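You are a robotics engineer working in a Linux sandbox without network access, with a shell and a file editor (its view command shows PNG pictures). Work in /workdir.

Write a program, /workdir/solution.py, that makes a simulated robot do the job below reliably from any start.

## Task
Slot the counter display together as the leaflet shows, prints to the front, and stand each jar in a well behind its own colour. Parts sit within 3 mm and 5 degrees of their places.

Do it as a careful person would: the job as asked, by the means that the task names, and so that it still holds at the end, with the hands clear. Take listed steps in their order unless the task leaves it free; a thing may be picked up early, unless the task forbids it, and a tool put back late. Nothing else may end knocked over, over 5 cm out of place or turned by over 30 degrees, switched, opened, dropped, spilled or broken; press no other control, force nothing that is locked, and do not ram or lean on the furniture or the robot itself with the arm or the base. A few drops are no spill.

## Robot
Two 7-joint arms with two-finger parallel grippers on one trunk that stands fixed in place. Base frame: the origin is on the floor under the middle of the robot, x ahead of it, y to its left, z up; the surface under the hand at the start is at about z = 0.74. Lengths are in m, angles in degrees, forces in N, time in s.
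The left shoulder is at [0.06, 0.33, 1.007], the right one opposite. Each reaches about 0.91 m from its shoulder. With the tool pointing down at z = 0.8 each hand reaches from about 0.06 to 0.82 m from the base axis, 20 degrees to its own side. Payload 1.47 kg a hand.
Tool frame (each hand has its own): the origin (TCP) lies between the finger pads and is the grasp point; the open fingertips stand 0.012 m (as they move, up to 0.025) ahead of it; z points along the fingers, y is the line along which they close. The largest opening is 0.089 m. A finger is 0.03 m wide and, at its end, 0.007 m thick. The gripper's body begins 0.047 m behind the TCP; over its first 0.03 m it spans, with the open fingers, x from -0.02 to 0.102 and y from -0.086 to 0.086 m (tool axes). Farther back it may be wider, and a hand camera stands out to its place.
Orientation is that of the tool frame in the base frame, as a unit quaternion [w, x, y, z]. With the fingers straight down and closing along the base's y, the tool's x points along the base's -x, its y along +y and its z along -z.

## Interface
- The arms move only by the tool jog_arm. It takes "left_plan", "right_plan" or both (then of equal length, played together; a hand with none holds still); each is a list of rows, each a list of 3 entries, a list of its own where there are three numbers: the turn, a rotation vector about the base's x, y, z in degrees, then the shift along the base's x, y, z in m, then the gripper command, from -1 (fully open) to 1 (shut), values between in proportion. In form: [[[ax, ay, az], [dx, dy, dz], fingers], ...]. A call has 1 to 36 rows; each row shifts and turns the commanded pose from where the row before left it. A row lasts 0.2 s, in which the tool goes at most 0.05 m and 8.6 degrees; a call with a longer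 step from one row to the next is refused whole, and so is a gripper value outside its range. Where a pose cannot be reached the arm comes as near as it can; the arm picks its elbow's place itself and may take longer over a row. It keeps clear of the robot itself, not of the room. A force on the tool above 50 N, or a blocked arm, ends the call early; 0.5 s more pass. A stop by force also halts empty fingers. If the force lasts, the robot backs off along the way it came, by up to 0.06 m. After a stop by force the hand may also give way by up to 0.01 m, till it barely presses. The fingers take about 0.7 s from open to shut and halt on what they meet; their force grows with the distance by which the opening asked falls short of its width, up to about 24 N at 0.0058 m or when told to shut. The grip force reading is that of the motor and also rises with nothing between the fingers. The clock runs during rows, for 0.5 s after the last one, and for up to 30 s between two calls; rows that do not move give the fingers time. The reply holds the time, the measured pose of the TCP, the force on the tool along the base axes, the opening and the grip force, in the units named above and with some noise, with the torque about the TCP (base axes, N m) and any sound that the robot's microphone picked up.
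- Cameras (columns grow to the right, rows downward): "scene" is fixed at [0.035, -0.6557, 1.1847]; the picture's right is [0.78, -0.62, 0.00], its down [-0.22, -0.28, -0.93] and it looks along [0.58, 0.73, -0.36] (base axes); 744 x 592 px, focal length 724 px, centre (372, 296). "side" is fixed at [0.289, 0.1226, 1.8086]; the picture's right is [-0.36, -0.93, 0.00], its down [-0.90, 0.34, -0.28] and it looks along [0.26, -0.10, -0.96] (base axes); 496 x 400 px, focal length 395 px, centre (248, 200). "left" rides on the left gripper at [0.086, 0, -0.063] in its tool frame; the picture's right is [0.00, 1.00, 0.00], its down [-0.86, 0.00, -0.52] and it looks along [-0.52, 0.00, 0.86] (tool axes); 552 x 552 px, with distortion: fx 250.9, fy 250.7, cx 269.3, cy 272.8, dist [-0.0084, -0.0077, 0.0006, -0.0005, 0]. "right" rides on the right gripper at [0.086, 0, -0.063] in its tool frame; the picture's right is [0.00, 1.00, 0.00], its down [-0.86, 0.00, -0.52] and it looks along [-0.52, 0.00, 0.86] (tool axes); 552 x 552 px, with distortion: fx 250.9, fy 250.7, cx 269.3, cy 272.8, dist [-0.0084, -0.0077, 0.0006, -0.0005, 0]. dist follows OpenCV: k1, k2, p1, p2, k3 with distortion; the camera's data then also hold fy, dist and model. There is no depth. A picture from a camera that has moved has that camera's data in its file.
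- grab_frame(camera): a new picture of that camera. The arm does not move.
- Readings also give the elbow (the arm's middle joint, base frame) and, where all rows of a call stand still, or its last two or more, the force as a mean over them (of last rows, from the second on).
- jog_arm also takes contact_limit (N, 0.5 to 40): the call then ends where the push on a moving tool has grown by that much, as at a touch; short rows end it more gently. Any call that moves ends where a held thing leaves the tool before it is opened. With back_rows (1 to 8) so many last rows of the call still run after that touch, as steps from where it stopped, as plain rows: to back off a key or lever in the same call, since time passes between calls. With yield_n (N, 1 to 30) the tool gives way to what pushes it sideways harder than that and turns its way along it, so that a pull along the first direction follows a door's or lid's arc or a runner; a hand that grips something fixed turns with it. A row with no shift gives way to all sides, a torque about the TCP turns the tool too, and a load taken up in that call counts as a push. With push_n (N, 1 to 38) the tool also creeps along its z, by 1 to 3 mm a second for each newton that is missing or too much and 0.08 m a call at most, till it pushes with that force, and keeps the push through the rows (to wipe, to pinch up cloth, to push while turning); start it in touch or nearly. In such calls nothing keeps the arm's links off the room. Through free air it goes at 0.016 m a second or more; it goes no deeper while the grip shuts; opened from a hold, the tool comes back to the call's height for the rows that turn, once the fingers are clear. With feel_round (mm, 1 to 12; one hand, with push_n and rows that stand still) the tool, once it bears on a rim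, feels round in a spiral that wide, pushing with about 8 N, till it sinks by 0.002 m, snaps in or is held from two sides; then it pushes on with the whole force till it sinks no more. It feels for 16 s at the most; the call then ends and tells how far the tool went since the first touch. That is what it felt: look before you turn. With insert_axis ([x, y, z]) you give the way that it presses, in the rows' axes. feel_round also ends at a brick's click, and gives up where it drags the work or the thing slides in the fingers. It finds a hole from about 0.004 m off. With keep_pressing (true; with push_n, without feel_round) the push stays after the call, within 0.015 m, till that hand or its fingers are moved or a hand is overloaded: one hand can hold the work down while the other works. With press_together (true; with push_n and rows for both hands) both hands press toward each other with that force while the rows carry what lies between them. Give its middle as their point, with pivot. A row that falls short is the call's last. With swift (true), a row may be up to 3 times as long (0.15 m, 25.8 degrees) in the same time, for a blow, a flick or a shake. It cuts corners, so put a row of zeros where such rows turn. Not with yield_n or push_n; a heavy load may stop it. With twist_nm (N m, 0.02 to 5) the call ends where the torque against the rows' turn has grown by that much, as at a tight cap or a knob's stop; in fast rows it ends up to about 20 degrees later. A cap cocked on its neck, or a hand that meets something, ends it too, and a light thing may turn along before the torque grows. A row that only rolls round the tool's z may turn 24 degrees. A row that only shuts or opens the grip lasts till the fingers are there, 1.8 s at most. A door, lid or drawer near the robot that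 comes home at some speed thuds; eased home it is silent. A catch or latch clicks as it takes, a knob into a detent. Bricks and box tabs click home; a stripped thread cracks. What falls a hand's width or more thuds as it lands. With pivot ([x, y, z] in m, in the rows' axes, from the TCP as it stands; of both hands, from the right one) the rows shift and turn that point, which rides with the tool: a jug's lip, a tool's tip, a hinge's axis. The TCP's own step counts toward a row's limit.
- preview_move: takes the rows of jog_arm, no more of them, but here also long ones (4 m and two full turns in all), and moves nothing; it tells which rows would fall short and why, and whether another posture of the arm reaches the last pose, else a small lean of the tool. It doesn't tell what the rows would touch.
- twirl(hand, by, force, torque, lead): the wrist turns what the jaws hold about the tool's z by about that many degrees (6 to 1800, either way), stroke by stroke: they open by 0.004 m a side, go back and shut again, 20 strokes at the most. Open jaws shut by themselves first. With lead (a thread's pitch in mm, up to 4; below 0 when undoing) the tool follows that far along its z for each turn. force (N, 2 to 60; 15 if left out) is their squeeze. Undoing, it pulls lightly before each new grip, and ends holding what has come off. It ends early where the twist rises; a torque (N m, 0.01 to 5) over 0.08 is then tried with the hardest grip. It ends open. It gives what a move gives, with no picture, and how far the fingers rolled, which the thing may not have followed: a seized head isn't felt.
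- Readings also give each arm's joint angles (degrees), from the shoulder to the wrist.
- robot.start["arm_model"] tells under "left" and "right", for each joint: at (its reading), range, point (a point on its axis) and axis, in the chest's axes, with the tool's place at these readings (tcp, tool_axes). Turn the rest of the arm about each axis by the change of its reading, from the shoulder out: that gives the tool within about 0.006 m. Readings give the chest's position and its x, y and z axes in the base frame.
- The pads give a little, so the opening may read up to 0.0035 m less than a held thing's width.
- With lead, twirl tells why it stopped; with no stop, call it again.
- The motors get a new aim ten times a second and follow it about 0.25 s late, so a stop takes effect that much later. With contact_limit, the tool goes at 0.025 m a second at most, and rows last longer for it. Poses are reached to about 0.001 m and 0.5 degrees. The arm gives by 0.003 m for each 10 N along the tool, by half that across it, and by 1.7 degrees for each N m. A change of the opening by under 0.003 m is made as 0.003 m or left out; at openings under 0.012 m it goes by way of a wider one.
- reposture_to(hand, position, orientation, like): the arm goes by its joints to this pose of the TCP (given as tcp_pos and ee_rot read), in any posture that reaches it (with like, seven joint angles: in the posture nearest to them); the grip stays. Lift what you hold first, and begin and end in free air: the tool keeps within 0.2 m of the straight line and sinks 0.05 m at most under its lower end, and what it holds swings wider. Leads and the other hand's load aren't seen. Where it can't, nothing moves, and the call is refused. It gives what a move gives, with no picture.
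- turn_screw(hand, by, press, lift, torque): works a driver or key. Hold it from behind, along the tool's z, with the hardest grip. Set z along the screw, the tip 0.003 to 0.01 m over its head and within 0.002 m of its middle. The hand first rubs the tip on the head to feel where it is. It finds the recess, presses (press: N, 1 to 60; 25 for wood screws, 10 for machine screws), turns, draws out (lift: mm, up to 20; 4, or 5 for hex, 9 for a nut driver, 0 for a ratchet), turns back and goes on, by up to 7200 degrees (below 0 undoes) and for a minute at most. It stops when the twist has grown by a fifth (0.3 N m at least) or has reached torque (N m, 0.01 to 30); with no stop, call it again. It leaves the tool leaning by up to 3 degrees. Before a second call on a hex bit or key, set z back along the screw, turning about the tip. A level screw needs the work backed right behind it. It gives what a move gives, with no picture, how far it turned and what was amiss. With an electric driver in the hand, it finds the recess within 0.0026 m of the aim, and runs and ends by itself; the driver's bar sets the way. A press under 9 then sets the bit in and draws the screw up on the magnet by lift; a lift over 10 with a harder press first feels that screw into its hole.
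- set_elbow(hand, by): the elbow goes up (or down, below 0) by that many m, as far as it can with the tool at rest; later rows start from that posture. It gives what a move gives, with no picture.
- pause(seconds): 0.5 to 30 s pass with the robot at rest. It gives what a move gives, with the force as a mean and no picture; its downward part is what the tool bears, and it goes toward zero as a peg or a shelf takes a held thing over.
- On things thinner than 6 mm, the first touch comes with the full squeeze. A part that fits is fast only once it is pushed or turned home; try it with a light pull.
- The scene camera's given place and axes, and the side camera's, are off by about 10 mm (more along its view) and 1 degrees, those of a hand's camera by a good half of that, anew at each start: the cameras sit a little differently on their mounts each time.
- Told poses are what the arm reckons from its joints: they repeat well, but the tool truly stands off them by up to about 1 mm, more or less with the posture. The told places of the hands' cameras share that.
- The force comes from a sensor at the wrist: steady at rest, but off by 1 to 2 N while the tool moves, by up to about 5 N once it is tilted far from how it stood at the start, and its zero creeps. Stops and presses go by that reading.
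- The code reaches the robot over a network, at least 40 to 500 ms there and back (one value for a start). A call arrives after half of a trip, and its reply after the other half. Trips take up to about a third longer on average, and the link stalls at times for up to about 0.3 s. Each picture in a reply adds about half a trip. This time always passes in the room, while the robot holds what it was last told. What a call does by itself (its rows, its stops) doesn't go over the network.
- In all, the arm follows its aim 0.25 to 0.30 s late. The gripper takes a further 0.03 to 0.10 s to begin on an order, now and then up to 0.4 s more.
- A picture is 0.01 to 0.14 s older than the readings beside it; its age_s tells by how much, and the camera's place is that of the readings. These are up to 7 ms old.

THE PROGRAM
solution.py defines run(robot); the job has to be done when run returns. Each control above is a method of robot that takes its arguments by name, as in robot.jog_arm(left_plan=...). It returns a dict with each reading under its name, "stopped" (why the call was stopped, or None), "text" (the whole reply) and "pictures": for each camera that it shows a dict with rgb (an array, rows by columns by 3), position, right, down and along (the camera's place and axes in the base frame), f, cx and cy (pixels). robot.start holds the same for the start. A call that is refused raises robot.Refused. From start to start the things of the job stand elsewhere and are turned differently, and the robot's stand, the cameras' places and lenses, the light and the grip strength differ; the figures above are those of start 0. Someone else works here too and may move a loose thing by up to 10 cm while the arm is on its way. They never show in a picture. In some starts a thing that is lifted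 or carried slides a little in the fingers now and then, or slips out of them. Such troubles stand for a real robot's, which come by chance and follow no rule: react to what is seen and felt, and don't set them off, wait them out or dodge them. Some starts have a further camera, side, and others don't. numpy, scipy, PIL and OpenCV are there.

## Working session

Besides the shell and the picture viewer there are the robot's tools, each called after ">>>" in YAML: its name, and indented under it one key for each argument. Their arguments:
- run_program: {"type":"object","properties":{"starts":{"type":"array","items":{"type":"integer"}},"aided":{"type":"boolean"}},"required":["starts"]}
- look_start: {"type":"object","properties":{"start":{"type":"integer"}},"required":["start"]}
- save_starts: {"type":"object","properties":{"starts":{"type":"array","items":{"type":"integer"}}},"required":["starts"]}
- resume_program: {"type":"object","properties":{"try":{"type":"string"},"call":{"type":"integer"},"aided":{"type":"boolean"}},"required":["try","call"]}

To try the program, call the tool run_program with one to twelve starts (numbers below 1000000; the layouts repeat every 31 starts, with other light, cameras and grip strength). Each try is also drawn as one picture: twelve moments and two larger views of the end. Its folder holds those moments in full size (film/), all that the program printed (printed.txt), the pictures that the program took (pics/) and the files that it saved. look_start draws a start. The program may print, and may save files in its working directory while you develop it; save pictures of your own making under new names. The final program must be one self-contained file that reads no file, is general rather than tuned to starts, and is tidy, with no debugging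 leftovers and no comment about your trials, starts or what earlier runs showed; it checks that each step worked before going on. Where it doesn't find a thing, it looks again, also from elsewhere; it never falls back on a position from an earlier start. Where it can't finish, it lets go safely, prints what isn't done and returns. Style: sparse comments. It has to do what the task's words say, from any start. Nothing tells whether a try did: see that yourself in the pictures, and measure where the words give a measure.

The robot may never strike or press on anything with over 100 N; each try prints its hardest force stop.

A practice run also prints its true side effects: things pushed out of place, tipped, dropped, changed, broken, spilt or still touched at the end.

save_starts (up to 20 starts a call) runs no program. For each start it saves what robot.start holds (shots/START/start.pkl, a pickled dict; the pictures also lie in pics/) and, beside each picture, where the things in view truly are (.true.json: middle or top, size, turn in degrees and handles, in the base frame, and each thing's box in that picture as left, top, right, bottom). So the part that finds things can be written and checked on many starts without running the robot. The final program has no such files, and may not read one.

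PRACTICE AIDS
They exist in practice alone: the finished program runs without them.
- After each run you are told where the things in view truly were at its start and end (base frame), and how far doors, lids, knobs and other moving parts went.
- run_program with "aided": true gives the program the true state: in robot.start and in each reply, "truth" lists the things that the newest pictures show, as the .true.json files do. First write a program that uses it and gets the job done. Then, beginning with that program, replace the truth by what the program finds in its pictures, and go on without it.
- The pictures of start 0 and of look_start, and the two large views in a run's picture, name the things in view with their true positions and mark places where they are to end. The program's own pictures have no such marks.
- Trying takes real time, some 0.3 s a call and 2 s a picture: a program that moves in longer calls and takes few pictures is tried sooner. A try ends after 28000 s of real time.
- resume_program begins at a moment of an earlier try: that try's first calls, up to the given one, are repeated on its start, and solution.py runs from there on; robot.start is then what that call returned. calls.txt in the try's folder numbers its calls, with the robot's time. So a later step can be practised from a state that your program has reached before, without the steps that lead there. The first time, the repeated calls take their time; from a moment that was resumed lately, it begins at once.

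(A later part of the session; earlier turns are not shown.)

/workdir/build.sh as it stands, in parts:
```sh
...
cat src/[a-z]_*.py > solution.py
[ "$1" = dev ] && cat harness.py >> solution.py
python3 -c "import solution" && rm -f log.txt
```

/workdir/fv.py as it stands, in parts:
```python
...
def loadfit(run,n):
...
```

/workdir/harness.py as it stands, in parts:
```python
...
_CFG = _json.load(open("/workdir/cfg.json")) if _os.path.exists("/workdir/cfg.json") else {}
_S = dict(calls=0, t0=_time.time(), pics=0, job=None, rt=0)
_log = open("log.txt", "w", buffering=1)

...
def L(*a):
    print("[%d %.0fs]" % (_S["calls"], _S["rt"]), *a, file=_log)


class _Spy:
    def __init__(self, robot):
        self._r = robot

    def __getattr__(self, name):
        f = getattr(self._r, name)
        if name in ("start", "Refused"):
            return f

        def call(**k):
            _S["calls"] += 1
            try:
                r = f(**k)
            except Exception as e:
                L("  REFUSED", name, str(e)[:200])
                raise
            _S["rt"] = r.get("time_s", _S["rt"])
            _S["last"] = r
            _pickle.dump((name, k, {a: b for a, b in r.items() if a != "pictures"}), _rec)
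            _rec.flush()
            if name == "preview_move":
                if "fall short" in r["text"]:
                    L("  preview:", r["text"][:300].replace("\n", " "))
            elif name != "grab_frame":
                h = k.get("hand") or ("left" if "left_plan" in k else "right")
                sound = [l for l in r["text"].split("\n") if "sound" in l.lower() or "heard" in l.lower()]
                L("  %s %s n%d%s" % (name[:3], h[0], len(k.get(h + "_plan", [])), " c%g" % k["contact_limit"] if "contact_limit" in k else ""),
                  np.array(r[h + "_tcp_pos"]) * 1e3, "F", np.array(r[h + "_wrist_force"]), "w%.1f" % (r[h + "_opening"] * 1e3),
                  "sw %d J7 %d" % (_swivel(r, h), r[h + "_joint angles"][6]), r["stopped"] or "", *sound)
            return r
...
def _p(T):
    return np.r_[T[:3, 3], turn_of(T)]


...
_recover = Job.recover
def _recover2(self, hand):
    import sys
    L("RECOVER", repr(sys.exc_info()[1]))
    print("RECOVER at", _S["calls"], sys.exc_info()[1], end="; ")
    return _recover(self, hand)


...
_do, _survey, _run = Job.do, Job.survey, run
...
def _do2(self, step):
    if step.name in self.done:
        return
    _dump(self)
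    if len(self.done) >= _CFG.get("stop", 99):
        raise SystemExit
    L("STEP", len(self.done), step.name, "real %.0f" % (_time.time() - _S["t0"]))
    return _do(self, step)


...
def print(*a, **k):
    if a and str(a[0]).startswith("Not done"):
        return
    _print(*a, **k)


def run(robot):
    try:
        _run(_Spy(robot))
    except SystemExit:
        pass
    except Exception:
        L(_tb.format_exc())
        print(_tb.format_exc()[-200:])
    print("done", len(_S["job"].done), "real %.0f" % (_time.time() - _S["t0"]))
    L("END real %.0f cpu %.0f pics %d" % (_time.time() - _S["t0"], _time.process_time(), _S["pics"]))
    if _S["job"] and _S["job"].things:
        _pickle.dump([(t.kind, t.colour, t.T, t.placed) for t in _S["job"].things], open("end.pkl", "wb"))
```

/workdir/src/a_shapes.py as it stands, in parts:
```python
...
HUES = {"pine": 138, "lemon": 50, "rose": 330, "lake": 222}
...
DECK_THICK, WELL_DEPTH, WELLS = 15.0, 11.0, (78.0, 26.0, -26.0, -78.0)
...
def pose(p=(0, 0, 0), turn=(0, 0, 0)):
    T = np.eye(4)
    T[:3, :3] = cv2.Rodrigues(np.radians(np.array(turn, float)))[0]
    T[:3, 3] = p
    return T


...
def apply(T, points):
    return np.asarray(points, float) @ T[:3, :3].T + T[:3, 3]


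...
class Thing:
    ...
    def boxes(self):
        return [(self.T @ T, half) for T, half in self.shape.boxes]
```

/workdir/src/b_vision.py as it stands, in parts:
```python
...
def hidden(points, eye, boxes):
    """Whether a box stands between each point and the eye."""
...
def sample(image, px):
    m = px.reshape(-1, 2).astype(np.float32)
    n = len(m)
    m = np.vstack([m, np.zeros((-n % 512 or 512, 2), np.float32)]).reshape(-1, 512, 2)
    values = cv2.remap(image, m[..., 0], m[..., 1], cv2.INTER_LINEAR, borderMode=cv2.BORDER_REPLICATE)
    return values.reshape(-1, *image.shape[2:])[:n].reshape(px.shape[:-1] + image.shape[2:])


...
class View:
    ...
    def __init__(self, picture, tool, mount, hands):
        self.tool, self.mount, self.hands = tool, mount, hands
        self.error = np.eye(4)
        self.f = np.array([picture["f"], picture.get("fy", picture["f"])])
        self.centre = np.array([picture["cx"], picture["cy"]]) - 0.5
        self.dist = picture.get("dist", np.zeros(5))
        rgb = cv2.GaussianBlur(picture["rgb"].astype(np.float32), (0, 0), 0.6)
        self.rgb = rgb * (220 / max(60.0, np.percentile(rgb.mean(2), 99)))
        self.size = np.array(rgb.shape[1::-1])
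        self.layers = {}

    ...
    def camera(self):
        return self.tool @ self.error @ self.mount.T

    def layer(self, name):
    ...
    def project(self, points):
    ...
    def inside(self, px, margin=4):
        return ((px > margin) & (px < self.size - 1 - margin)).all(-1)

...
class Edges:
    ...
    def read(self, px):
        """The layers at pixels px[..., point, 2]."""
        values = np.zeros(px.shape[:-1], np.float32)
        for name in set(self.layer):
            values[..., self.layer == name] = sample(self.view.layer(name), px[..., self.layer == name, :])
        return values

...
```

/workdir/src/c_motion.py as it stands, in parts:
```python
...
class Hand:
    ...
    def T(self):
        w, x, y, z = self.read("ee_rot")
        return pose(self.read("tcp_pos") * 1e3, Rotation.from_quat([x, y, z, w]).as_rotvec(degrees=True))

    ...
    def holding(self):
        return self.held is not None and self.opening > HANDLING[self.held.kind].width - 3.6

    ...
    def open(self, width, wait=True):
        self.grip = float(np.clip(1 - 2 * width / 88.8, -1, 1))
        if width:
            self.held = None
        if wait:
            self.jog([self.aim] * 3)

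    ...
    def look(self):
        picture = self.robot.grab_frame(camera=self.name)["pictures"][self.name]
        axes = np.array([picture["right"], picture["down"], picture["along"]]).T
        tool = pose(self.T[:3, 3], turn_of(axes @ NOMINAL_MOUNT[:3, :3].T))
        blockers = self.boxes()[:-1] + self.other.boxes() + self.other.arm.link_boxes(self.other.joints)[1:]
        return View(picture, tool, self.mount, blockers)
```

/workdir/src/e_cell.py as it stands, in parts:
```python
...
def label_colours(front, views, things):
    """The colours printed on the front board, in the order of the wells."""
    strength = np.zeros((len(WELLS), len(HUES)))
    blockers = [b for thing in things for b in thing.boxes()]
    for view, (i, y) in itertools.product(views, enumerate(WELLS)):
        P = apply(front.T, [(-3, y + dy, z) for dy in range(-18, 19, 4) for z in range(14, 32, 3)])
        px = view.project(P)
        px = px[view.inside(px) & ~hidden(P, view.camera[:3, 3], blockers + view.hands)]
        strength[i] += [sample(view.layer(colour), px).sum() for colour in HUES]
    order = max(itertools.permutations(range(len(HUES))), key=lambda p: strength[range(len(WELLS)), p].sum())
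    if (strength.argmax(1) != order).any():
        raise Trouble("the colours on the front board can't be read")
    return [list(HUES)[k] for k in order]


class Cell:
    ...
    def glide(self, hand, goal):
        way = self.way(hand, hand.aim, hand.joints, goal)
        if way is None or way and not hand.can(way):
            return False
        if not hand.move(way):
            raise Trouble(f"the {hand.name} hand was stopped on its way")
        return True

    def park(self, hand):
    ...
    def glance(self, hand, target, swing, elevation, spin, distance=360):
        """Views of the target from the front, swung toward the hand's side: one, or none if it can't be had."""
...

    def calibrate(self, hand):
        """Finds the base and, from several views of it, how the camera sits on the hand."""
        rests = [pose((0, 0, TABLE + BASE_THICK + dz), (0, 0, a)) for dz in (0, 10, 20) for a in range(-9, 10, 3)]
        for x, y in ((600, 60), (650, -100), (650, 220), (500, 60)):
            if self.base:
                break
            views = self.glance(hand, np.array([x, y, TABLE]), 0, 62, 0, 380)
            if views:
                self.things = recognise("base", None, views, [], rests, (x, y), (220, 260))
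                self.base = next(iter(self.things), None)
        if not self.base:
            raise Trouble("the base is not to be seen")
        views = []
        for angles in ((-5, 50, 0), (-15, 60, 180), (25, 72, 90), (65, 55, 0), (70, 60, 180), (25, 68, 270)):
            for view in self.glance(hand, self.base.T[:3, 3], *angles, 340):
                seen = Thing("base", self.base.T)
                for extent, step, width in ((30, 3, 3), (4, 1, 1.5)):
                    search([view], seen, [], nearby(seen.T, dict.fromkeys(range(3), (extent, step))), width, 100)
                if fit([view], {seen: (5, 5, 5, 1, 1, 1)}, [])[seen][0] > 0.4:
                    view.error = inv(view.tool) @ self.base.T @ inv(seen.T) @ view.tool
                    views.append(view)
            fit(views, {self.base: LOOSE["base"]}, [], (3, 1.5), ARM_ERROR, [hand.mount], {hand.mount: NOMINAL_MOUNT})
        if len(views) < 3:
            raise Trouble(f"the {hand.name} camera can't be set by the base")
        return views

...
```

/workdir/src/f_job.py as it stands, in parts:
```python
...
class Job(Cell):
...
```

View /workdir/v/f.png

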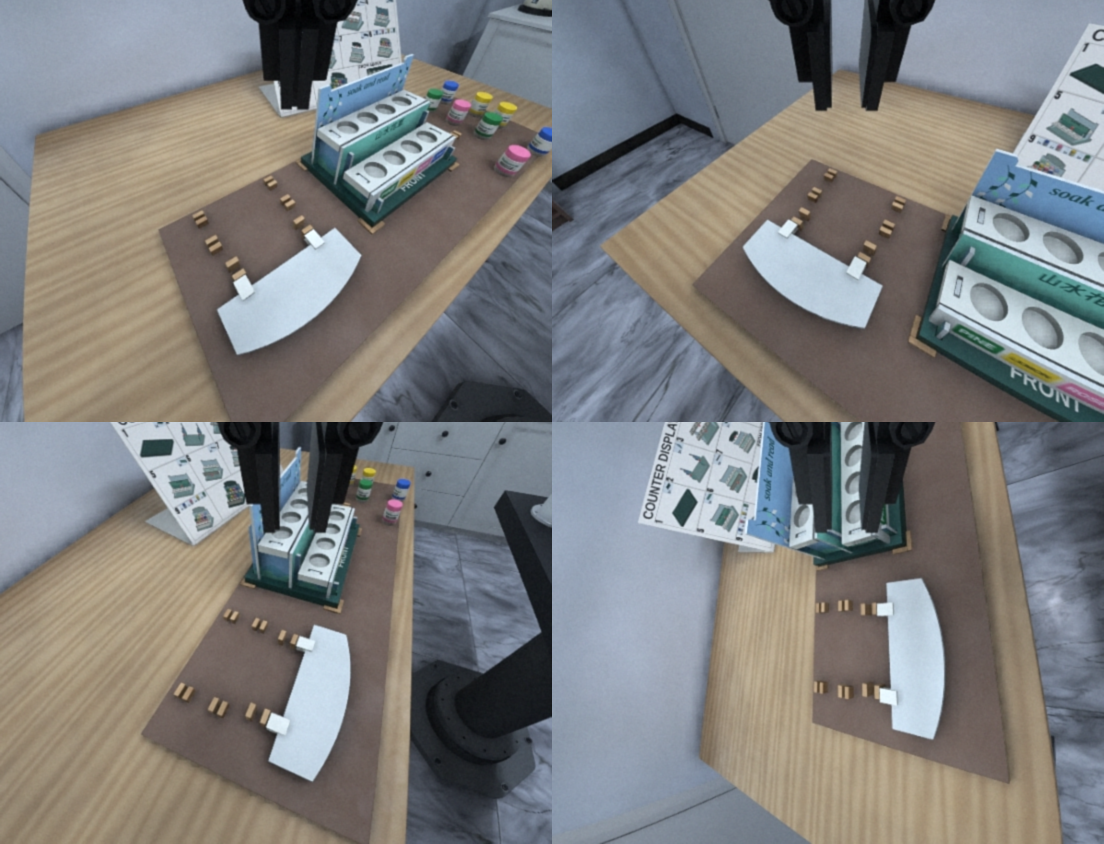

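```bash
cd /workdir
python3 - <<'EOF'
p='src/b_vision.py'; s=open(p).read()
s=s.replace('''        self.rgb = rgb * (220 / max(60.0, np.percentile(rgb.mean(2), 99)))
''','''        pale = rgb[rgb.min(2) >= np.percentile(rgb.min(2), 93)].mean(0)
        self.rgb = rgb * (pale.mean() / pale * 220 / max(60.0, np.percentile(rgb.mean(2), 99))).astype(np.float32)
''')
open(p,'w').write(s)
p='src/e_cell.py'; s=open(p).read()
s=s.replace("    if (strength.argmax(1) != order).any():","    if (strength.argmax(1) != order).sum() > 1:")
s=s.replace('''    def calibrate(self, hand):''','''    def scan(self, hand, target, *angles):
        """A view of the target and some more from close beside it, to tell depth by."""
        views, start = self.glance(hand, target, *angles, 330), hand.aim
        for d in ((0, 55, 0), (-45, 0, -25), (0, -55, 0), (45, 0, 25)) if views else ():
            if len(views) < 4 and self.glide(hand, start @ pose(d)):
                views.append(hand.look())
        return views

    def calibrate(self, hand):''')
open(p,'w').write(s)
p='harness.py'; s=open(p).read()
s=s.replace('''            try:
                r = f(**k)
''','''            try:
                r = _inject(f, k) if name == "jog_arm" else f(**k)
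''')
s=s.replace('''class _Spy:''','''def _inject(f, k):
    job, key = _S["job"], "left_plan" if "left_plan" in k else "right_plan"
    rows, hand = k[key], _S["job"].hands[key == "right_plan"] if _S["job"] else None
    if not (_S.get("drop") and hand.held and "contact_limit" not in k and sum(np.linalg.norm(r[1]) for r in rows) > 0.09):
        return f(**k)
    _S["drop"] = False
    r = int(_S["rng"].integers(1, max(2, int(len(rows) * 0.75))))
    wide = float(np.clip(1 - 2 * (hand.opening + 9) / 88.8, -1, 1))
    f(**{key: rows[:r] + [[a, b, wide] for a, b, _ in rows[r:r + 3]]})
    _S["calls"] += 1
    reply = dict(f(**{key: [[[0, 0, 0], [0, 0, 0], 1.0]] * 3}))
    reply["stopped"] = "INJECTED: the held thing left the tool"
    return reply


class _Spy:''')
s=s.replace('''    L("STEP", len(self.done)''','''    _S["step"] = _S.get("step", len(self.done) - 1) + 1
    if "rng" not in _S:
        seed = int(abs(self.hands[0].robot.start["left_tcp_pos"][0] * 1e4 + self.hands[0].robot.start["right_tcp_pos"][1] * 1e7))
        _S["rng"] = np.random.default_rng(seed + _CFG.get("seed", 0))
    _S["drop"] = _S["step"] in _CFG.get("drop", {}).get(_START, _CFG.get("drop", {}).get("all", []))
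    if _S["step"] >= _CFG.get("until", {}).get(_START, 99):
        raise SystemExit
    L("STEP", len(self.done)''')
s=s.replace('''_log = open(''','''_START = (_os.getcwd().rsplit("start", 1) + [""])[1]
_log = open(''')
s=s.replace('''def run(robot):
''','''if _CFG.get("capture"):
    _seek0 = Job.seek

    def _capture(self, thing):
        if not _S.get("lost"):
            return _seek0(self, thing)
        _S["lost"] = False
        hand = self.hands[int(thing.T[1, 3] < 0)]
        self.park(hand.other)
        centre = np.r_[thing.T[:2, 3], self.floor + 20]
        views = self.scan(hand, centre, 0, 72, 90)
        n = len(views)
        for angles in ((40, 55, 0), (-30, 55, 0)):
            views += self.glance(hand, centre, *angles, 330)
        L("CAPTURE", thing.kind, thing.colour, _p(thing.T), [v.id for v in views])
        _pickle.dump(dict(views=[dict(id=v.id, tool=v.tool, mount=v.mount.T, error=v.error, hands=v.hands, f=v.f, centre=v.centre, dist=v.dist, truth=v.truth) for v in views],
                          things=[(t.kind, t.colour, t.T, t.placed, t is thing) for t in self.things], fixtures=self.fixtures, floor=self.floor, n=n), open("fit%d.pkl" % _S["calls"], "wb"))
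        self.things.remove(thing)
        raise SystemExit if thing.kind in ("side", "deck") else _Skip
    Job.seek = _capture


class _Skip(Exception):
    pass


def run(robot):
''')
s=s.replace('''    return _do(self, step)
''','''    if step.kind == "header" and "back board" not in self.done:
        return
    try:
        return _do(self, step)
    except _Skip:
        pass
''')
s=s.replace('''    return _recover(self, hand)
''','''    _S["lost"] = hand.held is not None and not hand.holding()
    return _recover(self, hand)
''')
s=s.replace('''    L("END real''','''    L("cwd", _os.getcwd())
    L("END real''')
open(p,'w').write(s)
EOF
cat > t7.py <<'EOF'
from fv import *
for run in ('015_start1','015_start4'):
    views,things,targets=loadfit(run,88)
    for v in views:
        rgb=v.rgb; pale = rgb[rgb.min(2) >= np.percentile(rgb.min(2), 93)].mean(0); v.rgb=rgb*(pale.mean()/pale).astype(np.float32)
    print(pale)
    front=[t for t in things if t.kind=='front'][0]
    strength = np.zeros((4,4)); blockers = [b for thing in things for b in thing.boxes()]
    for view, (i, y) in itertools.product(views, enumerate(WELLS)):
        P = apply(front.T, [(-3, y + dy, z) for dy in range(-18, 19, 4) for z in range(14, 32, 3)])
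        px = view.project(P)
        px = px[view.inside(px) & ~hidden(P, view.camera[:3, 3], blockers + view.hands)]
        strength[i] += [sample(view.layer(colour), px).sum() for colour in HUES]
    print(run,front.T[:3,3],'\n',strength.round())
EOF
python3 t7.py; grep -h "real" runs/015_start2/log.txt | sed 's/.*STEP//' | tr '\n' ';'; for r in 015_start2 015_start3; do grep -E "STEP|plan |gauge" runs/${r}/log.txt | sed 's/  */ /g; s/\[ /[/g; s/ cpu.*//; s/ take.*//; s/^\[[0-9]* [0-9]*s\] //; s/ real.*//' | awk '/STEP/{printf "\n%s %s: ",$2,$3; n=0} /plan/{$1="";$3=""; printf "%s |",$0} /gauge/{n++; if(n==1||n>=3){printf " %s %s %s;",$3,$4,$5}}' | sed 's/  */ /g'; done
```

```text
[212.06 214.58 209.09]
015_start1 [535.41 349.67 749.12] 
 [[ 2722.  1696.     0.   405.]
 [    0. 23683.     0.     0.]
 [    0.   374. 17375.     0.]
 [    0.   371.   197. 16387.]]
[210.55 210.64 198.12]
015_start4 [584.19 250.26 748.65] 
 [[ 3409.  2081.    18.    99.]
 [    0. 27538.     9.    47.]
 [    0.   349. 18258.    38.]
 [    2.   855.   184. 15097.]]
 0 left side board real 178; 1 right side board real 225; 2 lower deck real 263; 3 upper deck real 304; 4 back board real 350; 5 riser real 413; 6 front board real 463; 7 header real 504; 8 pine jar in the upper deck real 553; 9 lemon jar in the upper deck real 619; 10 rose jar in the upper deck real 661; 11 lake jar in the upper deck real 696; 12 pine jar in the lower deck real 730; 13 lemon jar in the lower deck real 783; 14 rose jar in the lower deck real 822; 15 lake jar in the lower deck real 870;[567 1119s] END real 936 cpu 95 pics 186;
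0 left: left tip [25. 0. 72.] z [0. 0. -1.] | [24.1 -0.2 98.1; [24.3 -0.2 98.3;
1 right: left tip [25. 0. 72.] z [0.3 0. -1. ] | [20.2 0. 96.1; [20.3 -0.3 96.7;
2 lower: left tip [0. -0.6 4.9] z [-0. -0.3 -1. ] | [0.1 6.7 29.3; [0.3 6.4 29.;
3 upper: left tip [0. 0.6 4.9] z [0. 0.3 -1. ] | [0.3 -5.8 29.4; [0.7 -5.8 29.1;
4 back: left tip [0. 0. 123.5] z [-0. -0.3 -1. ] | [0.2 6.3 148.3; [0. 6.4 148.6;
5 riser: left tip [0. 0. 79.] z [0. 0. -1.] | [-0.2 -0.7 104.1; [-0. -0.6 103.9;
6 front: left tip [0. 0. 37.] z [0. 0. -1.] | [-0.2 -0.5 62.5; [-0. -0.6 62.4;
7 header: left tip [0. 0. 60.2] z [-0. -0.3 -1. ] | [-0.2 7.3 83.9; [-0.1 7.2 85.1;
8 pine: left tip [2.1 0. 34.9] z [0.3 0. -1. ] | left tip [2.1 0. 34.9] z [0.3 0. -1. ] | [-1.3 0.2 58.8; [-2.4 -0.2 59.5;
9 lemon: left tip [2.1 0. 44.9] z [0.3 0. -1. ] | [-3.5 -0. 70.2; [-2.5 -0.2 69.9;
10 rose: left tip [2.1 0. 44.9] z [0.3 0. -1. ] | [-4. -0.1 71.4; [-2.9 -0.1 70.4;
11 lake: left tip [2.1 0. 44.9] z [0.3 0. -1. ] | [-2.8 0. 70.3; [-1.2 0.1 69.2;
12 pine: right tip [4.1 0. 34.9] z [0.5 0. -0.9] | [-7.4 0.3 59.5; [-6.8 -0.3 59.2;
13 lemon: right tip [2.1 0. 44.9] z [0.3 0. -1. ] | [-5.3 0.1 70.; [-2.7 0.2 68.1;
14 rose: left tip [0. 0. 44.9] z [0. 0. -1.] | [-0.2 0.2 72.4; [0.5 -0.1 71.5;
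15 lake: right tip [0. 0. 44.9] z [0. 0. -1.] | left tip [2.1 0. 44.9] z [0.3 0. -1. ] | [-2.5 -0.1 68.8; [0.2 0.1 70.5;
0 left: left tip [15. 0. 59.] z [0.3 0. -1. ] | [7.9 -0.4 91.; [8.3 -0.1 91.1;
1 right: right tip [15. 0. 59.] z [0. 0. -1.] | [15.7 0. 84.9; [15.5 0.1 84.8;
2 lower: left tip [0. 0. 2.3] z [0. 0. -1.] | [0.2 -0.1 27.9; [0.5 0.3 27.6;
3 upper: left tip [0. -0.6 4.9] z [-0. -0.3 -1. ] | [0.3 6. 28.9; [0.1 5.6 28.8;
4 back: left tip [0. -63. 131.5] z [-0. -0.7 -0.7] | [-0.1 -45.3 149.; [-0.2 -45. 148.7;
5 riser: left tip [0. 21. 79.] z [0. 0. -1.] | [0. 21. 103.5; [0.3 21.1 103.;
6 front: left tip [0. 0. 37.] z [0. 0. -1.] | [0.2 -0.2 62.1; [0.3 -0.4 61.9;
7 header: left tip [0. 0. 60.2] z [-0. -0.7 -0.7] |<string>:270: RuntimeWarning: invalid value encountered in divide
```

```bash
cd /workdir && ls && wc -l src/*.py harness.py
```

```text
ba.py
build.sh
cfg.json
dev.py
explib.py
fv.py
harness.py
kin.py
lg.sh
meas.py
pics
rec.pkl
runs
shots
solution.py
src
start0
t1.py
t2.py
t3.py
t4.py
t5.py
t6.py
t7.py
tools.py
v
  219 src/a_shapes.py
  315 src/b_vision.py
  286 src/c_motion.py
  126 src/d_grasps.py
  221 src/e_cell.py
  278 src/f_job.py
  259 harness.py
 1704 total
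```

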